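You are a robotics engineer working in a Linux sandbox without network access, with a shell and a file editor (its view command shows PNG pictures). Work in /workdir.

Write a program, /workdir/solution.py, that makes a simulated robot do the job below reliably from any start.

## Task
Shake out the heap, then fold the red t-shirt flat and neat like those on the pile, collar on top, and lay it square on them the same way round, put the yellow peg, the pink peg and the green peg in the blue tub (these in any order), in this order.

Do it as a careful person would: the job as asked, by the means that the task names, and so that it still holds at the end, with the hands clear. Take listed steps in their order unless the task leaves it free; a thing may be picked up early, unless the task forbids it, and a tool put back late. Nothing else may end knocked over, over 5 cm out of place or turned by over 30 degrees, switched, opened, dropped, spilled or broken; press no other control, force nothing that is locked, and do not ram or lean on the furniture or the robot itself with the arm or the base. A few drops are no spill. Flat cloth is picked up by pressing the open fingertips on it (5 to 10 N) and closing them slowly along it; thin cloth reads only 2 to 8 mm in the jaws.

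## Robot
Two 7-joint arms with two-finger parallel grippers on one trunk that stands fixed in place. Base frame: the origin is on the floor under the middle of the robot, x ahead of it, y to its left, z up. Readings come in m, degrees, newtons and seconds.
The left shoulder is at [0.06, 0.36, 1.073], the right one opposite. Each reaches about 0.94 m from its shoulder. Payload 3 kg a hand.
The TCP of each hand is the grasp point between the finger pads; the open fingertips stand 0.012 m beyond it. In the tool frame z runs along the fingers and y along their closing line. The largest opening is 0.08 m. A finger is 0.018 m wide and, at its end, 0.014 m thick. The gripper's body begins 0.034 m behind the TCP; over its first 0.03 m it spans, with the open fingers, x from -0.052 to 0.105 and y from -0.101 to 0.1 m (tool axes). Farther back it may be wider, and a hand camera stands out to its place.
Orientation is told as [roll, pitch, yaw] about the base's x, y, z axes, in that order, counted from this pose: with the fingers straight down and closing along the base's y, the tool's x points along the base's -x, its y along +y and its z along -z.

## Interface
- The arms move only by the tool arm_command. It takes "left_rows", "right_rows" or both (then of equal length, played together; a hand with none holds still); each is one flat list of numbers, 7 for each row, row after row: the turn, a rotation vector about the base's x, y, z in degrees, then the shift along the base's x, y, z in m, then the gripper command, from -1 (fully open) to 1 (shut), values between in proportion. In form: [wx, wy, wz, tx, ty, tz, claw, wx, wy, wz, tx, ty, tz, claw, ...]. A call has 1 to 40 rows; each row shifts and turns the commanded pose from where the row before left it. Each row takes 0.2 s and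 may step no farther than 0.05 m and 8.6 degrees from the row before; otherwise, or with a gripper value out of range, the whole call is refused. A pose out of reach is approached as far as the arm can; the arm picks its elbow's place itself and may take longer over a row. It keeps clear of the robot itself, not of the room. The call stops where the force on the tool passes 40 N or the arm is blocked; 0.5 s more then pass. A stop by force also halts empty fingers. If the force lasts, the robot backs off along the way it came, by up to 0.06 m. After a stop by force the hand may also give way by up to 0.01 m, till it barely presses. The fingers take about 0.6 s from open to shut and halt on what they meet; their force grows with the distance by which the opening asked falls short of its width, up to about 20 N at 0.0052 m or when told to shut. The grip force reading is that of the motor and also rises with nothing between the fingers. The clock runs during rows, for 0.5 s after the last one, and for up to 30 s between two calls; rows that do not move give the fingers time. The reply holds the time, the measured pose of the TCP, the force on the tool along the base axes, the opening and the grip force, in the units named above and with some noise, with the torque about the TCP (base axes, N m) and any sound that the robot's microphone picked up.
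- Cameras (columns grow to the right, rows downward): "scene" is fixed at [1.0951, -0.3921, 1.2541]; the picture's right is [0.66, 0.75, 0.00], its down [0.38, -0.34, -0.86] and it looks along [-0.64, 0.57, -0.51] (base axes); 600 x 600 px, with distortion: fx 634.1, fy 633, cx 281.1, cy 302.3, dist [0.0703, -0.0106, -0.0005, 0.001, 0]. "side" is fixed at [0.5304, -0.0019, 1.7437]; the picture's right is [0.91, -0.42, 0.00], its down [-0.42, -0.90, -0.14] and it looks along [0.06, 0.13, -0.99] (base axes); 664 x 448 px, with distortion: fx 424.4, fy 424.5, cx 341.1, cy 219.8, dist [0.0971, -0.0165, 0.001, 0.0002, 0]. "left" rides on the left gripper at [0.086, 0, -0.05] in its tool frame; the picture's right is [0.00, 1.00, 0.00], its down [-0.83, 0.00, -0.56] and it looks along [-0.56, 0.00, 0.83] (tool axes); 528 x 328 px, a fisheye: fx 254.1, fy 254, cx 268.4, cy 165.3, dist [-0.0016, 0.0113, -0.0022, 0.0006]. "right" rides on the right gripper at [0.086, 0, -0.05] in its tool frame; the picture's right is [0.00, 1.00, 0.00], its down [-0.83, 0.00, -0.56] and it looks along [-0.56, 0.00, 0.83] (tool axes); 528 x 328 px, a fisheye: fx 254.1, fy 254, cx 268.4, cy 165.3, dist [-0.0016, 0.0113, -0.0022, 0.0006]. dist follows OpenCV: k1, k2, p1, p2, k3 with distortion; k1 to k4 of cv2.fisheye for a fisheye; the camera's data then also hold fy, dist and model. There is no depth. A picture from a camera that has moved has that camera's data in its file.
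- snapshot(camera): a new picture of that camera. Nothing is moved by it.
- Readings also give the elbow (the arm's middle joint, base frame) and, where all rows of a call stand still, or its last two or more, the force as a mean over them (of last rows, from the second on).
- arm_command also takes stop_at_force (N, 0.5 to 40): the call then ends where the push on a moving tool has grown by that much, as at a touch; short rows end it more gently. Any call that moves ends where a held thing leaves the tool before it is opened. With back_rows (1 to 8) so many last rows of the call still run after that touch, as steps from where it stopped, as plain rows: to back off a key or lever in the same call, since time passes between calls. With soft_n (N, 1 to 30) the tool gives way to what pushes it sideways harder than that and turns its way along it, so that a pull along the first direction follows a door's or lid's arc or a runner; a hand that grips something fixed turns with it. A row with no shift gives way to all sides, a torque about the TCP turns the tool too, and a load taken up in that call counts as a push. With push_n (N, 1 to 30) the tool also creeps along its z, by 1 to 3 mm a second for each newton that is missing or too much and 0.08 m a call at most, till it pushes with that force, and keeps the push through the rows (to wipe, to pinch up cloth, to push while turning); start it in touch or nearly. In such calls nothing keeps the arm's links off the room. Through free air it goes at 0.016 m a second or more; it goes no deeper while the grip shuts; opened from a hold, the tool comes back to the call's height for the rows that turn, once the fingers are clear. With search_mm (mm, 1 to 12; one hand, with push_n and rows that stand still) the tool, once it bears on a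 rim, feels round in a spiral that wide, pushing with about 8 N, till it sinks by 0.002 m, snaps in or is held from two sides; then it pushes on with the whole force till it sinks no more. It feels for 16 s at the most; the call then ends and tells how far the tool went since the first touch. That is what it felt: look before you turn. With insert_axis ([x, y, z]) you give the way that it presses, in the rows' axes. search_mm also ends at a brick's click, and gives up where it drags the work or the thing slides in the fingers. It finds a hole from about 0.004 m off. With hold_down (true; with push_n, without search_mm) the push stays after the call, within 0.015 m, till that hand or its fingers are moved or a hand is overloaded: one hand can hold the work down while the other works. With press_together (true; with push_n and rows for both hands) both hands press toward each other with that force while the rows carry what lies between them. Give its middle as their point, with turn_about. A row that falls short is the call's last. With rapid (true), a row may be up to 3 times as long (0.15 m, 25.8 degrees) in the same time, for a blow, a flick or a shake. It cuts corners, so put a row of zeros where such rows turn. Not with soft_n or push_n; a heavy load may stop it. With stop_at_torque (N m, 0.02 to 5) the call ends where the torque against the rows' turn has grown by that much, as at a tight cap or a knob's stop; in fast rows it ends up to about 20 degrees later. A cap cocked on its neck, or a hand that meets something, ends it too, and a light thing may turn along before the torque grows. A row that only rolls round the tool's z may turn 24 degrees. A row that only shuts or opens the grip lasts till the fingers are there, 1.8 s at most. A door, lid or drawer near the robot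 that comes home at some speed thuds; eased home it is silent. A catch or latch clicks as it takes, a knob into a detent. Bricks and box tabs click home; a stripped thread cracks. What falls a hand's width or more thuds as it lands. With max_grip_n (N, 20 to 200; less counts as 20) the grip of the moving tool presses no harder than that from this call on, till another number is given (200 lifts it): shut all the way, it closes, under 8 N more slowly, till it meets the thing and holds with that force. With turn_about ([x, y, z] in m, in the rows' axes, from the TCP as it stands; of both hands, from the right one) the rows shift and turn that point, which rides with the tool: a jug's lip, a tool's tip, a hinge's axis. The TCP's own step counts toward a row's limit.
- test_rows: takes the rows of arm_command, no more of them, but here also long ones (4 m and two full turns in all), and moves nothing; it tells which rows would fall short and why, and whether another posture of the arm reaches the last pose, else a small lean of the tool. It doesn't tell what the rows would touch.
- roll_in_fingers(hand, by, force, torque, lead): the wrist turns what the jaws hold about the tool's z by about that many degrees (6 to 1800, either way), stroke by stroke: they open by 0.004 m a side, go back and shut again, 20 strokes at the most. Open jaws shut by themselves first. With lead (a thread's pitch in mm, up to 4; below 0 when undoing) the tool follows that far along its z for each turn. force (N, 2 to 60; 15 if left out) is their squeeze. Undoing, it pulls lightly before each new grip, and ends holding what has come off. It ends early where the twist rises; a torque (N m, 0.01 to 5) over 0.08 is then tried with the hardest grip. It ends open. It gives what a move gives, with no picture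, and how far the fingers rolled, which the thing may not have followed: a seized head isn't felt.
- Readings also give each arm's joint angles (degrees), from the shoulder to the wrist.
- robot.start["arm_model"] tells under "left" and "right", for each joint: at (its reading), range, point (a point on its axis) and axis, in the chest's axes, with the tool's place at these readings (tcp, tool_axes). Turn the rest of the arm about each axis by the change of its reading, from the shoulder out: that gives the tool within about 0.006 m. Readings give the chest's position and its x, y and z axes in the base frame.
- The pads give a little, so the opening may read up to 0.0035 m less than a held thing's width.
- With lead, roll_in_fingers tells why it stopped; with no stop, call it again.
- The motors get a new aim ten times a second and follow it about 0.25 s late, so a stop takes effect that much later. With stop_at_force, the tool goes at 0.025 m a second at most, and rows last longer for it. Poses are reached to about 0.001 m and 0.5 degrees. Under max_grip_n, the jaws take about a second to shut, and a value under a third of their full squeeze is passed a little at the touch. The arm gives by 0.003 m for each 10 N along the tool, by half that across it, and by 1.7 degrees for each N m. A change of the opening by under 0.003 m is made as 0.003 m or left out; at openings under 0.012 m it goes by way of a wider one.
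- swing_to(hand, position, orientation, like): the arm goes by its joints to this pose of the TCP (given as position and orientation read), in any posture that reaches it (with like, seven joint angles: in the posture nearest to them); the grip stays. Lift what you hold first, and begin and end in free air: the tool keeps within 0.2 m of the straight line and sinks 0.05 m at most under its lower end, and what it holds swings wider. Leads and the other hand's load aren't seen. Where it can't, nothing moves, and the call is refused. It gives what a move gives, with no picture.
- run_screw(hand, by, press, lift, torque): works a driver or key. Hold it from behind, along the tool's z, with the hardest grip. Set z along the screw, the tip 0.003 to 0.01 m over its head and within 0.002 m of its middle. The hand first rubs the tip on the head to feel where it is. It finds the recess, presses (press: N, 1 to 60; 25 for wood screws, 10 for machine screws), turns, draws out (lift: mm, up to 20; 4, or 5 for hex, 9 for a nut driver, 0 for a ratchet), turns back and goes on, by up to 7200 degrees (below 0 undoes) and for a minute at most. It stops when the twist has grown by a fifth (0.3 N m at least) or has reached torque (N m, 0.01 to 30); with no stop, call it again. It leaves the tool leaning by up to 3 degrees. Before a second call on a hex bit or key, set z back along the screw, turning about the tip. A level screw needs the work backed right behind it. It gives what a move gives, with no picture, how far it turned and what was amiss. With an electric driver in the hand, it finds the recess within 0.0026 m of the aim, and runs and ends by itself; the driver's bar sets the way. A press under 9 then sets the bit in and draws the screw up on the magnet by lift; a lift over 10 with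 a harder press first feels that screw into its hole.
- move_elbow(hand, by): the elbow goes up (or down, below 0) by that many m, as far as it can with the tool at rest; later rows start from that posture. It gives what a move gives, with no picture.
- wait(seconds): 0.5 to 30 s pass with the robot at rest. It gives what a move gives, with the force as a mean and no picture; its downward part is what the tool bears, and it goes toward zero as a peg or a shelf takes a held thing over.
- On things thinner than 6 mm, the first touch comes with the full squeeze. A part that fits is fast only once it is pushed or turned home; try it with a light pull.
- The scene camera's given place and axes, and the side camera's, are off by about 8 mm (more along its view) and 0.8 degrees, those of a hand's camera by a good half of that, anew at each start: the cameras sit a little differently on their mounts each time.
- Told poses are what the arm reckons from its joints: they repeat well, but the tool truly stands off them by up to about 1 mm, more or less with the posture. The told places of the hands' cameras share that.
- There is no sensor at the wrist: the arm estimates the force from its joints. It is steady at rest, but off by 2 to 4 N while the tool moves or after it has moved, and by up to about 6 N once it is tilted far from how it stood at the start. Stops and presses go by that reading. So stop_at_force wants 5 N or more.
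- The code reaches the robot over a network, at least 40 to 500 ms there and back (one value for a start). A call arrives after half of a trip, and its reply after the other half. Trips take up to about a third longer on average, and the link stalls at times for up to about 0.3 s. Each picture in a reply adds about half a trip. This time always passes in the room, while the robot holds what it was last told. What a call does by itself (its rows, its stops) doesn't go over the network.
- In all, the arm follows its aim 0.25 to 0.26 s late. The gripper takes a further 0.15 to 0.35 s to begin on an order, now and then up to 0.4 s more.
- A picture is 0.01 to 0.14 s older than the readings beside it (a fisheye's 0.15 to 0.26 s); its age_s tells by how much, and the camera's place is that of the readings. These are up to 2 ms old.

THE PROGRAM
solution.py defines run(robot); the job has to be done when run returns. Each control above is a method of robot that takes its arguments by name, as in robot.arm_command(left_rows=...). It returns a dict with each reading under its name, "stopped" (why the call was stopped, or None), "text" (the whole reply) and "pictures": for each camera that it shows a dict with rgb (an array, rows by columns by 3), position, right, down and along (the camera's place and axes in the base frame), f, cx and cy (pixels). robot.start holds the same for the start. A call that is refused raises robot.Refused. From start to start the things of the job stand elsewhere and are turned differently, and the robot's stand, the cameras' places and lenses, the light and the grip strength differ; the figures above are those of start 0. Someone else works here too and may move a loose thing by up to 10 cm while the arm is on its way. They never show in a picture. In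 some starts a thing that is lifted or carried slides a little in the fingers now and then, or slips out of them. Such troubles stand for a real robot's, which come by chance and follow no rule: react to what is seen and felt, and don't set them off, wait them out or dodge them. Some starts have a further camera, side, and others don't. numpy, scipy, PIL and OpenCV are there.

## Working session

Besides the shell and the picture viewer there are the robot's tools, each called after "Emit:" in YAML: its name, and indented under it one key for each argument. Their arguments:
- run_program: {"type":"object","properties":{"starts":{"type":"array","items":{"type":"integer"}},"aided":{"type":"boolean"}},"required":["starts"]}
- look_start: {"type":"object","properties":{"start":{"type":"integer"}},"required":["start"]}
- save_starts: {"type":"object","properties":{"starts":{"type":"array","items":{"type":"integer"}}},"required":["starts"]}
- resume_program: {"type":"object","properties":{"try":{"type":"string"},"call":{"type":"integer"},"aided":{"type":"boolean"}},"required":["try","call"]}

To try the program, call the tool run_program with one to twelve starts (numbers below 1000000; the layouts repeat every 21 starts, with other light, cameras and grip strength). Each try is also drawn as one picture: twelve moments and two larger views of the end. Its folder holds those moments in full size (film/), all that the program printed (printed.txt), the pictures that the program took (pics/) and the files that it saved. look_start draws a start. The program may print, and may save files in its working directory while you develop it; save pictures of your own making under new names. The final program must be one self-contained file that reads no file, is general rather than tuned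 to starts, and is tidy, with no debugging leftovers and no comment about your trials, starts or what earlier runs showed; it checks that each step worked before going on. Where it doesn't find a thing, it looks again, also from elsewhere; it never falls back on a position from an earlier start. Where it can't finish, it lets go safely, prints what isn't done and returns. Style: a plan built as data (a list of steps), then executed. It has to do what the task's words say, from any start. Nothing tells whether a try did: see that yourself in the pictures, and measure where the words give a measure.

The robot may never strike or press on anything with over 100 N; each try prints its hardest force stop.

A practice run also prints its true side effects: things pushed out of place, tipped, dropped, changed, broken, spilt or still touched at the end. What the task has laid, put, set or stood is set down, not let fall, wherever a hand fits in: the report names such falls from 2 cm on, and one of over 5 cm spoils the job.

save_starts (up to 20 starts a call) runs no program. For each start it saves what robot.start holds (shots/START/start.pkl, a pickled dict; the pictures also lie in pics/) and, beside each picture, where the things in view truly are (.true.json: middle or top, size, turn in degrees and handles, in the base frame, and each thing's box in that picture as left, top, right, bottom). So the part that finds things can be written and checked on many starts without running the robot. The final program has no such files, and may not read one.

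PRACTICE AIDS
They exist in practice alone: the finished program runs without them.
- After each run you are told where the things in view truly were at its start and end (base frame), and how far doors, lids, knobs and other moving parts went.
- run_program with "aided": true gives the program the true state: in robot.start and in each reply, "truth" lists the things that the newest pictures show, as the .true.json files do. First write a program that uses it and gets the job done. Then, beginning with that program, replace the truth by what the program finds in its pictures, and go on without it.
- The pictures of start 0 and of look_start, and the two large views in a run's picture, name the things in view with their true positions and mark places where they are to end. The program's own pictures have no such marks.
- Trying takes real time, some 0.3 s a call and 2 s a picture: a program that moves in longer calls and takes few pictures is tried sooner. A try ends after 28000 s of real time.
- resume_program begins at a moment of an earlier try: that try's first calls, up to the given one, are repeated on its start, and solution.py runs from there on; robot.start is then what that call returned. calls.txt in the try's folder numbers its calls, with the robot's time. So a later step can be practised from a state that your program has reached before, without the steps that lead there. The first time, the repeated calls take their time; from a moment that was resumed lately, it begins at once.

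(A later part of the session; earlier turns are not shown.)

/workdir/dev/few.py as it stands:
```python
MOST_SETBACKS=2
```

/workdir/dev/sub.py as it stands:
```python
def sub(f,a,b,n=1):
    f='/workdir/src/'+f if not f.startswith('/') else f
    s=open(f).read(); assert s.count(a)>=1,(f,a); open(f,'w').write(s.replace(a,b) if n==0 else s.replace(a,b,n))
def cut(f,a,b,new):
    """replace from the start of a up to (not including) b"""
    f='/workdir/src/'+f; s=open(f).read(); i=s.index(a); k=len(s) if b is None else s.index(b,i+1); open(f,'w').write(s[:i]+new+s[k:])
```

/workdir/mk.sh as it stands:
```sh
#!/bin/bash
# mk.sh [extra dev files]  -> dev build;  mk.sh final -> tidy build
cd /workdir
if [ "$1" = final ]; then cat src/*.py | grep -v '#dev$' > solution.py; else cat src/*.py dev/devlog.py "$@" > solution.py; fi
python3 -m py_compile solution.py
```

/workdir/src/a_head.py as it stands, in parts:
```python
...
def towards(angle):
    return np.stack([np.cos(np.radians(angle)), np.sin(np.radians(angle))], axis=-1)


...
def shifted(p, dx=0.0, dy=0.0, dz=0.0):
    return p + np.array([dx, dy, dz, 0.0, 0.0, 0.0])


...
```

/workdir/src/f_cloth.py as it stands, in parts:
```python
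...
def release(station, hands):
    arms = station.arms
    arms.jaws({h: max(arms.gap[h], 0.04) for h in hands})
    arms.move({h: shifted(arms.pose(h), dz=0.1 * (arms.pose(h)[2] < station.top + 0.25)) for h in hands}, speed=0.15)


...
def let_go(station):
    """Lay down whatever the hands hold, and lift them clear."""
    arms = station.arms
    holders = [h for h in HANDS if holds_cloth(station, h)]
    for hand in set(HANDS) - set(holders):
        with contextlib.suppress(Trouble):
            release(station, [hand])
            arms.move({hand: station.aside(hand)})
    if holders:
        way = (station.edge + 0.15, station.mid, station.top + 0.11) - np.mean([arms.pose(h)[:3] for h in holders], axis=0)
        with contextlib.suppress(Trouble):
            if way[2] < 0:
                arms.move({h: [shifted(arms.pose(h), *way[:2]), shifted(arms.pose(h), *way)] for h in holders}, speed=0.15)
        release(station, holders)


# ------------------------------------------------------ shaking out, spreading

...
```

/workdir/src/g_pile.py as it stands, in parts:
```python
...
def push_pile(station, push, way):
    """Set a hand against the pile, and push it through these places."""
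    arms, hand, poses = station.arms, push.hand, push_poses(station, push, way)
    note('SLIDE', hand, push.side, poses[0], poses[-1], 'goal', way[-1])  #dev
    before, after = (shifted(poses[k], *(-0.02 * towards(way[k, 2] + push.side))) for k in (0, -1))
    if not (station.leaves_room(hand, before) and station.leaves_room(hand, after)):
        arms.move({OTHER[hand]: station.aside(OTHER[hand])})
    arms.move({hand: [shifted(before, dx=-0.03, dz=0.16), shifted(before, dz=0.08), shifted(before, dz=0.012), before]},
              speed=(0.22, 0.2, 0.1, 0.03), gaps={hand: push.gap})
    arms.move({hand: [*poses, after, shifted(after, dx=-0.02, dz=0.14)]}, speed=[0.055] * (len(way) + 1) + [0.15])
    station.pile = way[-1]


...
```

```bash
cd /workdir && cat > /tmp/ed.py <<'EOF'
exec(open('/workdir/dev/sub.py').read())
sub('g_pile.py','''(shifted(poses[k], *(-0.02 * towards(way[k, 2] + push.side))) for k in (0, -1))''','''(shifted(poses[k], *np.minimum(-0.02 * towards(way[k, 2] + push.side), (0, 1))) for k in (0, -1))''')
sub('f_cloth.py','''        release(station, holders)


# ---''','''    for hand in holders:
        with contextlib.suppress(Trouble):
            release(station, [hand])


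# ---''')
EOF
python3 /tmp/ed.py && sed -n '/^def let_go/,/^# ---/p' src/f_cloth.py && echo "MOST_SETBACKS=3" > dev/few.py && ./mk.sh dev/few.py && (python3 dev/dry.py 0 5 13 2>&1 | tail -20)
```

```text
def let_go(station):
    """Lay down whatever the hands hold, and lift them clear."""
    arms = station.arms
    holders = [h for h in HANDS if holds_cloth(station, h)]
    for hand in set(HANDS) - set(holders):
        with contextlib.suppress(Trouble):
            release(station, [hand])
            arms.move({hand: station.aside(hand)})
    if holders:
        way = (station.edge + 0.15, station.mid, station.top + 0.11) - np.mean([arms.pose(h)[:3] for h in holders], axis=0)
        with contextlib.suppress(Trouble):
            if way[2] < 0:
                arms.move({h: [shifted(arms.pose(h), *way[:2]), shifted(arms.pose(h), *way)] for h in holders}, speed=0.15)
    for hand in holders:
        with contextlib.suppress(Trouble):
            release(station, [hand])


# ------------------------------------------------------ shaking out, spreading
0 lane [-0.366  0.096] edge 0.521 top 0.741 frame -0.8
5 lane [-0.246  0.196] edge 0.521 top 0.740 frame 0.0
13 lane [-0.307  0.222] edge 0.511 top 0.740 frame 0.0
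```

Emit:
run_program:
  starts: [0,5,7,13,15,18,20,1,2,4,10,12]
  aided: true

```text
start 0: the program ran to its end; ended at 1113 s after 398 calls; force stops 1, the hardest at 40 N; side effects: none; picture: runs/041_start0/film.png
truly, at the start (base frame, m): small red t-shirt middle [0.77, -0.113, 0.775], its own corners (two of the hem, then the upper outer ends) [[0.763, -0.157, 0.741], [0.743, -0.107, 0.742], [0.76, 0.003, 0.741], [0.828, -0.153, 0.741]], the middle of its top edge [0.771, -0.083, 0.796], 18% lying open; yellow peg middle [0.555, 0.381, 0.749], turned -144.0 degrees; peg tub top [0.643, 0.187, 0.744], turned -58.0 degrees; pink peg middle [0.641, 0.384, 0.749], turned -94.0 degrees; green peg middle [0.702, 0.365, 0.749], turned -90.0 degrees; blue tub middle [0.643, 0.187, 0.765], turned -58.0 degrees
truly, at the end (base frame, m): small red t-shirt middle [0.645, -0.208, 0.755], its own corners (two of the hem, then the upper outer ends) [[0.73, -0.127, 0.746], [0.701, -0.275, 0.744], [0.719, -0.178, 0.744], [0.692, -0.221, 0.746]], the middle of its top edge [0.767, -0.21, 0.742], 29% lying open; yellow peg middle [0.555, 0.381, 0.749], turned -144.0 degrees; peg tub top [0.643, 0.187, 0.744], turned -58.0 degrees; pink peg middle [0.641, 0.384, 0.749], turned -94.0 degrees; green peg middle [0.702, 0.365, 0.749], turned -90.0 degrees; blue tub middle [0.643, 0.187, 0.765], turned -58.0 degrees; washing basket middle [0.791, -0.487, 0.785], turned -5.0 degrees
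Setback at 'smooth it with its chest up': the left hand fell short of [  0.571  -0.027   0.771 -90.      0.     -0.   ] at [  0.907  -0.026   1.192 -89.904  63.165 -28.612]
Setback at 'spread the shirt out': the left hand can't get at the shoulder
Setback at 'smooth it with its chest up': the left hand fell short of [  0.571  -0.054   0.771 -90.      0.     -0.   ] at [  0.893  -0.051   1.194 -89.833  59.381 -29.   ]
Setback at 'bring the pile within reach': the shirt does not lie as this step needs
Not done: bring the pile within reach; lay the shirt on the pile; slide the pile back to its place; put the yellow peg in the tub; put the pink peg in the tub; put the green peg in the tub

start 5: the program ran to its end; ended at 1106 s after 410 calls; force stops 0; side effects: none; picture: runs/041_start5/film.png
truly, at the start (base frame, m): small red t-shirt middle [0.767, -0.009, 0.772], its own corners (two of the hem, then the upper outer ends) [[0.846, -0.005, 0.741], [0.774, -0.014, 0.741], [0.718, 0.089, 0.741], [0.822, -0.086, 0.741]], the middle of its top edge [0.683, 0.013, 0.745], 20% lying open; yellow peg middle [0.57, 0.5, 0.749], turned -91.0 degrees; peg tub top [0.624, 0.276, 0.744], turned -72.0 degrees; pink peg middle [0.629, 0.446, 0.749], turned -101.0 degrees; green peg middle [0.688, 0.472, 0.749], turned -105.0 degrees; blue tub middle [0.624, 0.276, 0.765], turned -72.0 degrees
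truly, at the end (base frame, m): small red t-shirt middle [0.771, 0.012, 0.748], its own corners (two of the hem, then the upper outer ends) [[0.753, -0.074, 0.744], [0.948, -0.168, 0.747], [0.784, 0.11, 0.749], [0.562, 0.079, 0.741]], the middle of its top edge [0.761, 0.197, 0.742], 65% lying open; yellow peg middle [0.57, 0.5, 0.749], turned -91.0 degrees; peg tub top [0.624, 0.276, 0.744], turned -72.0 degrees; pink peg middle [0.629, 0.446, 0.749], turned -101.0 degrees; green peg middle [0.688, 0.472, 0.749], turned -105.0 degrees; blue tub middle [0.624, 0.276, 0.765], turned -72.0 degrees; washing basket middle [0.791, -0.363, 0.785], turned 8.0 degrees
Setback at 'fold it in half': the shirt does not lie as this step needs
Setback at 'smooth it with its chest up': the shirt does not lie as this step needs
Setback at 'fold it in half': the shirt does not lie as this step needs
Setback at 'smooth it with its chest up': the shirt does not lie as this step needs
Not done: smooth it with its chest up; fold its sides under; fold it in half; bring the pile within reach; lay the shirt on the pile; slide the pile back to its place; put the yellow peg in the tub; put the pink peg in the tub; put the green peg in the tub

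start 7: the program ran to its end; ended at 709 s after 268 calls; force stops 1, the hardest at 40 N; side effects: none; picture: runs/041_start7/film.png
truly, at the start (base frame, m): small red t-shirt middle [0.77, -0.037, 0.775], its own corners (two of the hem, then the upper outer ends) [[0.777, 0.007, 0.741], [0.797, -0.043, 0.742], [0.779, -0.153, 0.741], [0.712, 0.003, 0.741]], the middle of its top edge [0.769, -0.066, 0.797], 18% lying open; yellow peg middle [0.584, 0.42, 0.749], turned -93.0 degrees; peg tub top [0.641, 0.296, 0.744], turned -94.0 degrees; pink peg middle [0.63, 0.442, 0.749], turned -83.0 degrees; green peg middle [0.684, 0.449, 0.749], turned -96.0 degrees; blue tub middle [0.641, 0.296, 0.765], turned -94.0 degrees
truly, at the end (base frame, m): small red t-shirt middle [0.88, 0.33, 0.796], its own corners (two of the hem, then the upper outer ends) [[0.944, 0.384, 0.789], [0.932, 0.312, 0.786], [0.929, 0.328, 0.783], [0.943, 0.338, 0.798]], the middle of its top edge [1.005, 0.372, 0.773], 30% lying open; yellow peg middle [0.657, 0.296, 0.753], turned -99.0 degrees; peg tub top [0.641, 0.296, 0.744], turned -94.0 degrees; pink peg middle [0.617, 0.298, 0.753], turned -89.0 degrees; green peg middle [0.637, 0.293, 0.753], turned -93.0 degrees; blue tub middle [0.641, 0.296, 0.765], turned -94.0 degrees; washing basket middle [0.797, -0.43, 0.785], turned 1.0 degrees
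Setback at 'smooth it with its chest up': the left hand has no cloth
Setback at 'bring the pile within reach': stopped in row 2 (left hand): the force on the tool passed its limit at 40 N (the readings are from after the stop); the commanded pose is now the measured one
Done.

start 13: the program ran to its end; ended at 800 s after 334 calls; force stops 2, the hardest at 40 N; side effects: none; picture: runs/041_start13/film.png
truly, at the start (base frame, m): small red t-shirt middle [0.77, -0.013, 0.775], its own corners (two of the hem, then the upper outer ends) [[0.763, -0.057, 0.741], [0.743, -0.007, 0.742], [0.761, 0.102, 0.741], [0.828, -0.053, 0.741]], the middle of its top edge [0.771, 0.016, 0.796], 18% lying open; yellow peg middle [0.577, 0.486, 0.749], turned -77.0 degrees; peg tub top [0.611, 0.286, 0.744], turned -83.0 degrees; pink peg middle [0.642, 0.46, 0.749], turned -92.0 degrees; green peg middle [0.703, 0.45, 0.749], turned -101.0 degrees; blue tub middle [0.611, 0.286, 0.765], turned -83.0 degrees
truly, at the end (base frame, m): small red t-shirt middle [0.636, -0.131, 0.757], its own corners (two of the hem, then the upper outer ends) [[0.699, -0.057, 0.742], [0.657, -0.158, 0.756], [0.713, -0.105, 0.745], [0.672, -0.149, 0.749]], the middle of its top edge [0.762, -0.118, 0.742], 30% lying open; yellow peg middle [0.577, 0.486, 0.749], turned -77.0 degrees; peg tub top [0.611, 0.286, 0.744], turned -83.0 degrees; pink peg middle [0.642, 0.46, 0.749], turned -92.0 degrees; green peg middle [0.703, 0.45, 0.749], turned -101.0 degrees; blue tub middle [0.611, 0.286, 0.765], turned -83.0 degrees; washing basket middle [0.816, -0.424, 0.785], turned 1.0 degrees
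Setback at 'smooth it with its chest up': the shirt does not lie as this step needs
Setback at 'spread the shirt out': the left hand can't get at the shoulder
Setback at 'spread the shirt out': the left hand can't get at the shoulder
Setback at 'bring the pile within reach': the shirt does not lie as this step needs
Not done: bring the pile within reach; lay the shirt on the pile; slide the pile back to its place; put the yellow peg in the tub; put the pink peg in the tub; put the green peg in the tub

start 15: the program ran to its end; ended at 824 s after 314 calls; force stops 0; side effects: none; picture: runs/041_start15/film.png
truly, at the start (base frame, m): small red t-shirt middle [0.773, 0.059, 0.772], its own corners (two of the hem, then the upper outer ends) [[0.694, 0.055, 0.741], [0.766, 0.064, 0.741], [0.822, -0.039, 0.741], [0.718, 0.136, 0.741]], the middle of its top edge [0.857, 0.037, 0.745], 21% lying open; yellow peg middle [0.55, 0.538, 0.749], turned -135.0 degrees; peg tub top [0.621, 0.331, 0.744], turned -85.0 degrees; pink peg middle [0.632, 0.492, 0.749], turned -108.0 degrees; green peg middle [0.685, 0.522, 0.749], turned -86.0 degrees; blue tub middle [0.621, 0.331, 0.765], turned -85.0 degrees
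truly, at the end (base frame, m): small red t-shirt middle [0.689, -0.048, 0.748], its own corners (two of the hem, then the upper outer ends) [[0.655, -0.187, 0.742], [0.815, -0.166, 0.768], [0.882, 0.026, 0.749], [0.604, 0.03, 0.741]], the middle of its top edge [0.672, 0.14, 0.742], 68% lying open; yellow peg middle [0.55, 0.538, 0.749], turned -135.0 degrees; peg tub top [0.621, 0.331, 0.744], turned -85.0 degrees; pink peg middle [0.632, 0.492, 0.749], turned -108.0 degrees; green peg middle [0.685, 0.522, 0.749], turned -86.0 degrees; washing basket middle [0.789, -0.318, 0.785], turned 15.0 degrees; blue tub middle [0.621, 0.331, 0.765], turned -85.0 degrees
Setback at 'fold its sides under': the shirt does not lie as this step needs
Setback at 'smooth it with its chest up': the right hand has no cloth
Setback at 'fold its sides under': the shirt does not lie as this step needs
Setback at 'smooth it with its chest up': the left hand can't get at the shoulder
Not done: smooth it with its chest up; fold its sides under; fold it in half; bring the pile within reach; lay the shirt on the pile; slide the pile back to its place; put the yellow peg in the tub; put the pink peg in the tub; put the green peg in the tub

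start 18: the program ran to its end; ended at 1312 s after 478 calls; force stops 3, the hardest at 40 N; side effects: none; picture: runs/041_start18/film.png
truly, at the start (base frame, m): small red t-shirt middle [0.77, -0.113, 0.775], its own corners (two of the hem, then the upper outer ends) [[0.763, -0.157, 0.741], [0.743, -0.107, 0.742], [0.761, 0.002, 0.741], [0.828, -0.153, 0.741]], the middle of its top edge [0.771, -0.084, 0.796], 18% lying open; yellow peg middle [0.552, 0.372, 0.749], turned 74.0 degrees; peg tub top [0.616, 0.187, 0.744], turned -75.0 degrees; pink peg middle [0.615, 0.399, 0.749], turned -77.0 degrees; green peg middle [0.682, 0.352, 0.749], turned -86.0 degrees; blue tub middle [0.616, 0.187, 0.765], turned -75.0 degrees
truly, at the end (base frame, m): small red t-shirt middle [0.647, -0.177, 0.754], its own corners (two of the hem, then the upper outer ends) [[0.691, -0.083, 0.747], [0.705, -0.227, 0.741], [0.724, -0.138, 0.756], [0.699, -0.183, 0.747]], the middle of its top edge [0.779, -0.196, 0.745], 31% lying open; yellow peg middle [0.552, 0.372, 0.749], turned 74.0 degrees; peg tub top [0.616, 0.187, 0.744], turned -75.0 degrees; pink peg middle [0.615, 0.399, 0.749], turned -77.0 degrees; green peg middle [0.682, 0.352, 0.749], turned -86.0 degrees; blue tub middle [0.616, 0.187, 0.765], turned -75.0 degrees; washing basket middle [0.733, -0.472, 0.785], turned -3.0 degrees
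Setback at 'fold its sides under': the shirt does not lie as this step needs
Setback at 'smooth it with its chest up': the shirt does not lie as this step needs
Setback at 'smooth it with its chest up': the shirt does not lie as this step needs
Setback at 'bring the pile within reach': the shirt does not lie as this step needs
Not done: bring the pile within reach; lay the shirt on the pile; slide the pile back to its place; put the yellow peg in the tub; put the pink peg in the tub; put the green peg in the tub

start 20: the program ran to its end; ended at 1108 s after 399 calls; force stops 0; side effects: tee pile was pushed out of place; picture: runs/041_start20/film.png
truly, at the start (base frame, m): small red t-shirt middle [0.77, -0.087, 0.775], its own corners (two of the hem, then the upper outer ends) [[0.777, -0.044, 0.741], [0.797, -0.094, 0.742], [0.779, -0.203, 0.741], [0.712, -0.048, 0.741]], the middle of its top edge [0.769, -0.117, 0.797], 18% lying open; yellow peg middle [0.552, 0.438, 0.749], turned -94.0 degrees; peg tub top [0.609, 0.218, 0.744], turned -97.0 degrees; pink peg middle [0.636, 0.446, 0.749], turned 86.0 degrees; green peg middle [0.697, 0.41, 0.749], turned -88.0 degrees; blue tub middle [0.609, 0.218, 0.765], turned -97.0 degrees; folded green t-shirt middle [0.851, 0.238, 0.771], turned -90.0 degrees
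truly, at the end (base frame, m): small red t-shirt middle [0.649, -0.204, 0.756], its own corners (two of the hem, then the upper outer ends) [[0.705, -0.17, 0.744], [0.709, -0.246, 0.741], [0.692, -0.167, 0.751], [0.715, -0.255, 0.763]], the middle of its top edge [0.774, -0.221, 0.742], 27% lying open; yellow peg middle [0.552, 0.438, 0.749], turned -94.0 degrees; peg tub top [0.608, 0.221, 0.744], turned -97.0 degrees; pink peg middle [0.636, 0.446, 0.749], turned 86.0 degrees; green peg middle [0.697, 0.41, 0.749], turned -88.0 degrees; blue tub middle [0.608, 0.221, 0.765], turned -97.0 degrees; washing basket middle [0.761, -0.491, 0.785], turned -1.0 degrees
Setback at 'shake out the heap': the right hand has no cloth
Setback at 'fold it in half': the shirt does not lie as this step needs
Setback at 'lay the shirt on the pile': both hands can't get at the fold
Setback at 'lay the shirt on the pile': both hands can't get at the fold
Not done: lay the shirt on the pile; slide the pile back to its place; put the yellow peg in the tub; put the pink peg in the tub; put the green peg in the tub

start 1: the program ran to its end; ended at 1054 s after 431 calls; force stops 2, the hardest at 40 N; side effects: none; picture: runs/041_start1/film.png
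truly, at the start (base frame, m): small red t-shirt middle [0.773, -0.041, 0.772], its own corners (two of the hem, then the upper outer ends) [[0.694, -0.046, 0.741], [0.766, -0.037, 0.741], [0.822, -0.139, 0.741], [0.718, 0.036, 0.741]], the middle of its top edge [0.857, -0.063, 0.745], 21% lying open; yellow peg middle [0.574, 0.437, 0.749], turned -91.0 degrees; peg tub top [0.632, 0.259, 0.744], turned -89.0 degrees; pink peg middle [0.634, 0.416, 0.749], turned -93.0 degrees; green peg middle [0.701, 0.436, 0.749], turned -104.0 degrees; blue tub middle [0.632, 0.259, 0.765], turned -89.0 degrees
truly, at the end (base frame, m): small red t-shirt middle [0.679, -0.09, 0.746], its own corners (two of the hem, then the upper outer ends) [[0.556, -0.311, 0.745], [0.736, -0.297, 0.742], [0.915, -0.014, 0.748], [0.622, 0.024, 0.741]], the middle of its top edge [0.688, 0.107, 0.742], 80% lying open; yellow peg middle [0.574, 0.437, 0.749], turned -91.0 degrees; peg tub top [0.632, 0.259, 0.744], turned -89.0 degrees; pink peg middle [0.634, 0.416, 0.749], turned -93.0 degrees; green peg middle [0.701, 0.436, 0.749], turned -104.0 degrees; washing basket middle [0.779, -0.447, 0.785], turned -5.0 degrees; blue tub middle [0.632, 0.259, 0.765], turned -89.0 degrees
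Setback at 'fold it in half': the shirt does not lie as this step needs
Setback at 'shake out the heap': the right hand can't get at the shirt
Setback at 'smooth it with its chest up': the shirt does not lie as this step needs
Setback at 'smooth it with its chest up': the left hand can't get at the shoulder
Not done: smooth it with its chest up; fold its sides under; fold it in half; bring the pile within reach; lay the shirt on the pile; slide the pile back to its place; put the yellow peg in the tub; put the pink peg in the tub; put the green peg in the tub

start 2: the program ran to its end; ended at 581 s after 246 calls; force stops 1, the hardest at 40 N; side effects: none; picture: runs/041_start2/film.png
truly, at the start (base frame, m): small red t-shirt middle [0.767, -0.11, 0.772], its own corners (two of the hem, then the upper outer ends) [[0.846, -0.105, 0.741], [0.774, -0.114, 0.741], [0.718, -0.011, 0.741], [0.822, -0.186, 0.741]], the middle of its top edge [0.683, -0.087, 0.745], 20% lying open; yellow peg middle [0.584, 0.412, 0.749], turned -92.0 degrees; peg tub top [0.608, 0.218, 0.744], turned -97.0 degrees; pink peg middle [0.635, 0.358, 0.749], turned -83.0 degrees; green peg middle [0.687, 0.375, 0.749], turned -92.0 degrees; blue tub middle [0.608, 0.218, 0.765], turned -97.0 degrees
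truly, at the end (base frame, m): small red t-shirt middle [0.768, -0.086, 0.747], its own corners (two of the hem, then the upper outer ends) [[0.683, -0.313, 0.751], [0.853, -0.304, 0.755], [0.791, 0.024, 0.753], [0.558, 0.003, 0.741]], the middle of its top edge [0.774, 0.107, 0.742], 72% lying open; yellow peg middle [0.584, 0.412, 0.749], turned -92.0 degrees; peg tub top [0.608, 0.218, 0.744], turned -97.0 degrees; pink peg middle [0.635, 0.358, 0.749], turned -83.0 degrees; green peg middle [0.687, 0.375, 0.749], turned -92.0 degrees; blue tub middle [0.608, 0.218, 0.765], turned -97.0 degrees; washing basket middle [0.721, -0.519, 0.785], turned -4.0 degrees
Setback at 'lay the shirt on the pile': both hands can't get at the fold
Setback at 'lay the shirt on the pile': both hands can't get at the fold
Setback at 'lay the shirt on the pile': both hands can't get at the fold
Setback at 'smooth it with its chest up': the shirt does not lie as this step needs
Not done: smooth it with its chest up; fold its sides under; fold it in half; bring the pile within reach; lay the shirt on the pile; slide the pile back to its place; put the yellow peg in the tub; put the pink peg in the tub; put the green peg in the tub

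start 4: the program ran to its end; ended at 1494 s after 559 calls; force stops 3, the hardest at 40 N; side effects: none; picture: runs/041_start4/film.png
truly, at the start (base frame, m): small red t-shirt middle [0.773, -0.041, 0.772], its own corners (two of the hem, then the upper outer ends) [[0.694, -0.046, 0.741], [0.766, -0.037, 0.741], [0.822, -0.139, 0.741], [0.718, 0.036, 0.741]], the middle of its top edge [0.857, -0.063, 0.745], 21% lying open; yellow peg middle [0.564, 0.46, 0.749], turned -70.0 degrees; peg tub top [0.62, 0.277, 0.744], turned -76.0 degrees; pink peg middle [0.629, 0.464, 0.749], turned -107.0 degrees; green peg middle [0.702, 0.442, 0.749], turned -91.0 degrees; blue tub middle [0.62, 0.277, 0.765], turned -76.0 degrees
truly, at the end (base frame, m): small red t-shirt middle [0.852, 0.271, 0.795], its own corners (two of the hem, then the upper outer ends) [[0.929, 0.323, 0.788], [0.915, 0.249, 0.786], [0.905, 0.265, 0.794], [0.91, 0.215, 0.805]], the middle of its top edge [0.974, 0.252, 0.783], 29% lying open; yellow peg middle [0.639, 0.285, 0.753], turned -85.0 degrees; peg tub top [0.62, 0.277, 0.744], turned -76.0 degrees; pink peg middle [0.597, 0.276, 0.753], turned -71.0 degrees; green peg middle [0.616, 0.282, 0.753], turned -78.0 degrees; blue tub middle [0.62, 0.277, 0.765], turned -76.0 degrees; washing basket middle [0.804, -0.445, 0.785], turned 0.0 degrees
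Setback at 'bring the pile within reach': the shirt does not lie as this step needs
Setback at 'bring the pile within reach': the shirt does not lie as this step needs
Setback at 'smooth it with its chest up': the shirt does not lie as this step needs
Done.

start 10: the program ran to its end; ended at 870 s after 348 calls; force stops 0; side effects: none; picture: runs/041_start10/film.png
truly, at the start (base frame, m): small red t-shirt middle [0.773, 0.009, 0.772], its own corners (two of the hem, then the upper outer ends) [[0.694, 0.004, 0.741], [0.766, 0.013, 0.741], [0.822, -0.089, 0.741], [0.718, 0.086, 0.741]], the middle of its top edge [0.857, -0.013, 0.745], 21% lying open; yellow peg middle [0.57, 0.49, 0.749], turned -90.0 degrees; peg tub top [0.642, 0.324, 0.744], turned -57.0 degrees; pink peg middle [0.627, 0.47, 0.749], turned -91.0 degrees; green peg middle [0.683, 0.474, 0.749], turned -94.0 degrees; blue tub middle [0.642, 0.324, 0.765], turned -57.0 degrees
truly, at the end (base frame, m): small red t-shirt middle [0.64, -0.11, 0.751], its own corners (two of the hem, then the upper outer ends) [[0.697, -0.103, 0.742], [0.76, -0.217, 0.741], [0.819, -0.118, 0.749], [0.588, -0.016, 0.749]], the middle of its top edge [0.64, 0.046, 0.755], 49% lying open; yellow peg middle [0.57, 0.49, 0.749], turned -90.0 degrees; peg tub top [0.642, 0.324, 0.744], turned -57.0 degrees; pink peg middle [0.627, 0.47, 0.749], turned -91.0 degrees; green peg middle [0.683, 0.474, 0.749], turned -94.0 degrees; washing basket middle [0.794, -0.364, 0.785], turned 12.0 degrees; blue tub middle [0.642, 0.324, 0.765], turned -57.0 degrees
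Setback at 'lay the shirt on the pile': the shirt does not lie as this step needs
Setback at 'lay the shirt on the pile': the shirt has lost its shape
Setback at 'smooth it with its chest up': the left hand can't get at the shoulder
Setback at 'smooth it with its chest up': the left hand can't get at the shoulder
Not done: smooth it with its chest up; fold its sides under; fold it in half; bring the pile within reach; lay the shirt on the pile; slide the pile back to its place; put the yellow peg in the tub; put the pink peg in the tub; put the green peg in the tub

start 12: the program ran to its end; ended at 1215 s after 494 calls; force stops 3, the hardest at 40 N; side effects: none; picture: runs/041_start12/film.png
truly, at the start (base frame, m): small red t-shirt middle [0.767, -0.11, 0.772], its own corners (two of the hem, then the upper outer ends) [[0.846, -0.105, 0.741], [0.774, -0.114, 0.741], [0.718, -0.011, 0.741], [0.822, -0.186, 0.741]], the middle of its top edge [0.683, -0.087, 0.745], 20% lying open; yellow peg middle [0.57, 0.39, 0.749], turned -90.0 degrees; peg tub top [0.605, 0.229, 0.744], turned -87.0 degrees; pink peg middle [0.63, 0.398, 0.749], turned -69.0 degrees; green peg middle [0.706, 0.404, 0.749], turned -97.0 degrees; blue tub middle [0.605, 0.229, 0.765], turned -87.0 degrees
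truly, at the end (base frame, m): small red t-shirt middle [0.7, -0.094, 0.749], its own corners (two of the hem, then the upper outer ends) [[0.569, -0.278, 0.748], [0.654, -0.298, 0.742], [0.706, -0.022, 0.741], [0.793, -0.024, 0.751]], the middle of its top edge [0.788, 0.088, 0.742], 50% lying open; yellow peg middle [0.57, 0.39, 0.749], turned -90.0 degrees; peg tub top [0.605, 0.229, 0.744], turned -87.0 degrees; pink peg middle [0.63, 0.398, 0.749], turned -69.0 degrees; green peg middle [0.706, 0.404, 0.749], turned -97.0 degrees; blue tub middle [0.605, 0.229, 0.765], turned -87.0 degrees; washing basket middle [0.766, -0.468, 0.785], turned -6.0 degrees
Setback at 'lay the shirt on the pile': the shirt has lost its shape
Setback at 'shake out the heap': the left hand can't get at the shirt
Setback at 'fold it in half': the shirt does not lie as this step needs
Setback at 'fold it in half': the shirt does not lie as this step needs
Not done: fold it in half; bring the pile within reach; lay the shirt on the pile; slide the pile back to its place; put the yellow peg in the tub; put the pink peg in the tub; put the green peg in the tub
```

```bash
cd /workdir && for s in 0 5 7 13 15 18 20 1 2 4 10 12; do echo "== $s"; grep -E "^(STEP|SETBACK|HANG|SHAPE|ELBOW|EDGES)" runs/041_start$s/log.txt | grep -v "^ " | awk '/^HANG/{printf "H%.2f ", $2; next} /^STEP/{printf "\n[%s %s %s @%s] ", $2,$3,$4,$NF; next} /^SETBACK/{printf "!! "; next} /^ELBOW/{printf "E "; next} /^SHAPE/{if($0!=last) {s=$0; sub(/SHAPE \[[^]]*\]/,"",s); gsub(/[0-9]{5,}/,"",s); printf "{%s} ", s}; last=$0; next} {print}' | tr '\n' ' ' | cut -c1-1500; echo; done
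```

```text
== 0
 [find the table @0.0]  [shake out the @17.7] E H0.50 H0.40  [spread the shirt @188.1] H0.30  [smooth it with @241.8] H0.29 !! E  [shake out the @305.1] H0.49 H0.43  [spread the shirt @459.7] !!  [spread the shirt @497.4] H0.30  [smooth it with @549.5] H0.27 !! E E  [shake out the @612.5] H0.41 E H0.38 H0.45 H0.48 H0.48  [spread the shirt @974.1] H0.36  [smooth it with @1029.0]  [fold its sides @1029.0] H0.39  [fold it in @1071.0] { 66. [0.438 0.178] fill 0. print 0. -0. 0.}  [bring the pile @1103.2] { 0.0 [0.222 0.212] fill 0. print -0. -0. 0.} !! 

== 5
 [find the table @0.0]  [shake out the @18.4] H0.44  [spread the shirt @112.8] H0.35  [smooth it with @166.8] H0.31  [fold its sides @220.3] H0.34  [fold it in @263.1] { 63. [0.373 0.201] fill 0. print 0. 0. 0.} !! { 64. [0.371 0.201] fill 0. print 0. 0. 0.}  [shake out the @275.3] H0.39 H0.45 H0.50  [spread the shirt @475.8] H0.35  [smooth it with @508.0] !!  [shake out the @521.6] H0.46 H0.44 H0.49  [spread the shirt @748.7] H0.36  [smooth it with @803.1]  [fold its sides @803.1] H0.35  [fold it in @842.6] !!  [shake out the @856.4] H0.36 E H0.41 H0.48  [spread the shirt @1057.2] H0.37  [smooth it with @1094.7] !! 

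== 7
 [find the table @0.0]  [shake out the @19.6] H0.46 H0.49  [spread the shirt @188.1] H0.34  [smooth it with @246.2] !!  [smooth it with @285.9] H0.36  [fold its sides @334.1] H0.41  [fold it in @373.2] { 65. [0.44  0.181] fill 0. print 0. 0. 0.}  [bring the pile @409.1] { 3. [0.233 0.202] fill 0. print -0. -0. 0.} !! { 3. [0.232 0.202] fill 0. print -0. -0. 0.}  [bring the pile @447.1]  [lay the shirt @494.9] { 0.0 [0.232 0.2  ] fill 0. print -0. -0. 0.} { 336. [0.231 0.21 ] fill 0. print -0. -0. 0.} EDGES [ 0.01   0.001 -0.005  0.02 ]  [slide the pile @532.8]  [put the yellow @596.9] E  [put the pink @633.0]  [put the green @664.7] 

== 13
 [find the table @0.0]  [shake out the @15.7] H0.39 H0.39 H0.47  [spread the shirt @191.7] H0.33  [smooth it with @248.3] !!  [shake out the @258.2] E H0.43 H0.47 H0.48  [spread the shirt @436.8] !!  [spread the shirt @467.1] !!  [shake out the @495.4] H0.48 H0.53  [spread the shirt @610.3] H0.37  [smooth it with @645.1] H0.35 H0.35  [fold its sides @727.0] H0.40  [fold it in @759.5] { 63. [0.442 0.184] fill 0. print 0. 0. 0.}  [bring the pile @792.0] { 1. [0.236 0.2  ] fill 0. print -0. -0. 0.003} !! 

== 15
 [find the table @0.0]  [shake out the @15.6] H0.50 H0.45  [spread the shirt @174.8] H0.32  [smooth it with @227.6] H0.28 H0.30 H0.26  [fold its sides @370.6] !!  [smooth it with @381.2] H0.26 !!  [shake out the @458.3] H0.43 H0.47  [spread the shirt @605.9] H0.35  [smooth it with @656.0] H0.27 H0.24 H0.26  [fold its sides @788.1] !!  [smooth it with @798.8] !! 

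== 18
 [find the table @0.0]  [shake out the @18.5] E H0.52 H0.51 H0.53  [spread the shirt @255.6] H0.34  [smooth it with @311.4] H0.43  [fold its sides @362.9] !!  [shake out the @376.6] H0.46 H0.53  [spread the shirt @535.0] H0.35  [smooth it with @590.2] !!  [shake out the @601.9] H0.45 H0.49 H0.47 H0.52  [spread the shirt @869.1] H0.34  [smooth it with @924.6] !!  [shake out the @936.5] H0.49 H0.54 E H0.51  [spread the shirt @1175.6] H0.38  [smooth it with @1230.8]  [fold its sides @1230.8] H0.39  [fold it in @1269.0] { 68. [0.415 0.172] fill 0. print 0. -0. 0.}  [bring the pile @1301.7] { 88. [0.196 0.235] fill 0. print -0. 0. 0.} !! 

== 20
 [find the table @0.0]  [shake out the @18.5] H0.37 H0.48 !!  [shake out the @249.1] H0.46  [spread the shirt @352.1] H0.33  [smooth it with @407.5]  [fold its sides @407.5] H0.42  [fold it in @453.4] { 65. [0.439 0.184] fill 0. print 0. 0. 0.} !! { 65. [0.437 0.184] fill 0. print 0. 0. 0.}  [shake out the @465.7] H0.45 H0.44 H0.47 H0.51 H0.50 H0.51  [spread the shirt @859.8] H0.32  [smooth it with @915.0] H0.37  [fold its sides @964.8] H0.39  [fold it in @1007.9] { 64. [0.43  0.163] fill 0. print 0. 0. 0.}  [bring the pile @1039.8] { 360.0 [0.222 0.176] fill 0. print -0. 0. 0.}  [lay the shirt @1083.8] { 360.0 [0.222 0.18 ] fill 0. print -0. 0. 0.} !! { 360.0 [0.222 0.178] fill 0. print -0. 0. 0.}  [lay the shirt @1097.3] !! 

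== 1
 [find the table @0.0]  [shake out the @15.1] H0.40 H0.51 H0.48  [spread the shirt @220.5] H0.36  [smooth it with @270.1]  [fold its sides @270.1] H0.38  [fold it in @306.6] { 71. [0.436 0.191] fill 0. print 0. -0. 0.} !! { 71. [0.434 0.19 ] fill 0. print 0. -0. 0.}  [shake out the @317.0] H0.40 H0.45 H0.47 H0.24 !!  [shake out the @619.4] H0.42 H0.51  [spread the shirt @738.1] H0.36  [smooth it with @771.5] !!  [shake out the @780.5] H0.45 H0.49 H0.48  [spread the shirt @985.5] H0.35  [smooth it with @1034.6] !! 

== 2
 [find the table @0.0]  [shake out the @16.0] H0.46 H0.53  [spread the shirt @141.7] H0.38  [smooth it with @177.3]  [fold its sides @177.3] H0.39  [fold it in @211.9] { 64. [0.441 0.171] fill 0. print 0. -0. 0.}  [bring the pile @244.2] { 360.0 [0.22  0.194] fill 0. print -0. 0. 0.}  [lay the shirt @284.2] { 360.0 [0.22  0.194] fill 0. print -0. 0. 0.} !! { 360.0 [0.22  0.194] fill 0. print -0. 0. 0.}  [lay the shirt @294.4] !! { 360.0 [0.22  0.194] fill 0. print -0. 0. 0.}  [bring the pile @305.4]  [lay the shirt @320.6] { 360.0 [0.22  0.194] fill 0. print -0. 0. 0.} !! { -180.0 [0.226 0.198] fill 0. print 0. 0. 0.}  [shake out the @331.0] H0.49 H0.47  [spread the shirt @518.9] H0.35  [smooth it with @571.5] !! 

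== 4
 [find the table @0.0]  [shake out the @19.1] H0.49 H0.50 H0.49  [spread the shirt @245.9] H0.35  [smooth it with @304.0]  [fold its sides @304.0] H0.40  [fold it in @348.0] { 64. [0.441 0.178] fill 0. print 0. -0. 0.}  [bring the pile @379.9] { 6. [0.23  0.216] fill 0. print -0. -0. 0.} !! { 6. [0.23  0.216] fill 0. print -0. -0. 0.} { -172. [0.237 0.22 ] fill 0. print 0. 0. 0.}  [shake out the @392.9] H0.47 H0.42 H0.52  [spread the shirt @592.4] H0.40  [smooth it with @630.1] H0.36  [fold its sides @676.0] H0.40  [fold it in @720.2] { 67. [0.434 0.187] fill 0. print 0. -0. 0.}  [bring the pile @752.3] { 1. [0.243 0.208] fill 0. print -0. -0. 0.} !! { 1. [0.243 0.208] fill 0. print -0. -0. 0.} { -180.0 [0.246 0.222] fill 0. print 0. 0. 0.}  [shake out the @764.0] H0.45  [spread the shirt @857.0] H0.34  [smooth it with @913.4] !!  [shake out the @925.2] H0.49 H0.46  [spread the shirt @1089.4] H0.34  [smooth it with @1140.2] H0.36  [fold its sides @1194.0] H0.39  [fold it in @1236.7] { 62. [0.431 0.171] fill 0. print 0. -0. 0.}  [bring the pile @1268.7] { 0.0 [0.236 0.186] fill 0. print -0. -0. 0.}  [lay the shirt @1312.4] { 2. [0.236 0.188] fill 0. print -0. -0. 0.} { -23. [0.225 0.196] fill 0. print -0. -0. 0.} EDGES [-0.004  0.006  0.     0.001]  [slide the pile @1348.5]  [put the yellow @1404.2]  [put the pink @1431.5]  [put the green @1459.3] 

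== 10
 [find the table @0.0]  [shake out the @15.5] H0.43 H0.45 H0.52  [spread the shirt @199.5] H0.38  [smooth it with @248.4] H0.37  [fold its sides @298.7] H0.40  [fold it in @334.9] { 68. [0.436 0.189] fill 0. print 0. -0. 0.}  [bring the pile @366.1] { 2. [0.238 0.206] fill 0. print -0. -0. 0.}  [lay the shirt @404.5] { 1. [0.237 0.206] fill 0. print -0. -0. 0.} !! { 2. [0.238 0.206] fill 0. print -0. -0. 0.}  [lay the shirt @413.6] { 67. [0.195 0.219] fill 0. print -0. 0. 0.} !! { 66. [0.198 0.221] fill 0. print -0. 0. 0.}  [shake out the @457.8] H0.40 H0.40 H0.48  [spread the shirt @735.5] H0.31  [smooth it with @784.6] !!  [smooth it with @804.3] H0.25 !! 

== 12
 [find the table @0.0]  [shake out the @15.6] H0.48 H0.53 H0.53  [spread the shirt @199.3] H0.37  [smooth it with @248.6] H0.33  [fold its sides @289.7] H0.37  [fold it in @327.8] { 65. [0.432 0.171] fill 0. print 0. -0. 0.}  [bring the pile @360.4] { 0.0 [0.252 0.178] fill 0. print -0. -0. 0.}  [lay the shirt @394.4] { 1. [0.25  0.181] fill 0. print -0. -0. 0.} E { 166. [0.231 0.195] fill 0. print -0. -0. 0.} !! { 340. [0.232 0.177] fill 0. print -0. 0. 0.}  [shake out the @435.1] E !!  [shake out the @545.3] H0.41 H0.47  [spread the shirt @689.1] H0.32  [smooth it with @738.8]  [fold its sides @738.8] H0.35  [fold it in @778.2] { 60. [0.425 0.181] fill 0. print 0. 0. 0.} !! { 60. [0.425 0.182] fill 0. print 0. 0. 0.}  [shake out the @788.3] H0.47 H0.50 H0.53  [spread the shirt @982.2] H0.30  [smooth it with @1036.9] H0.27 H0.31 H0.33  [fold its sides @1170.1] H0.38  [fold it in @1207.7] { 63. [0.435 0.182] fill 0. print 0. 0. 0.} !! 
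```

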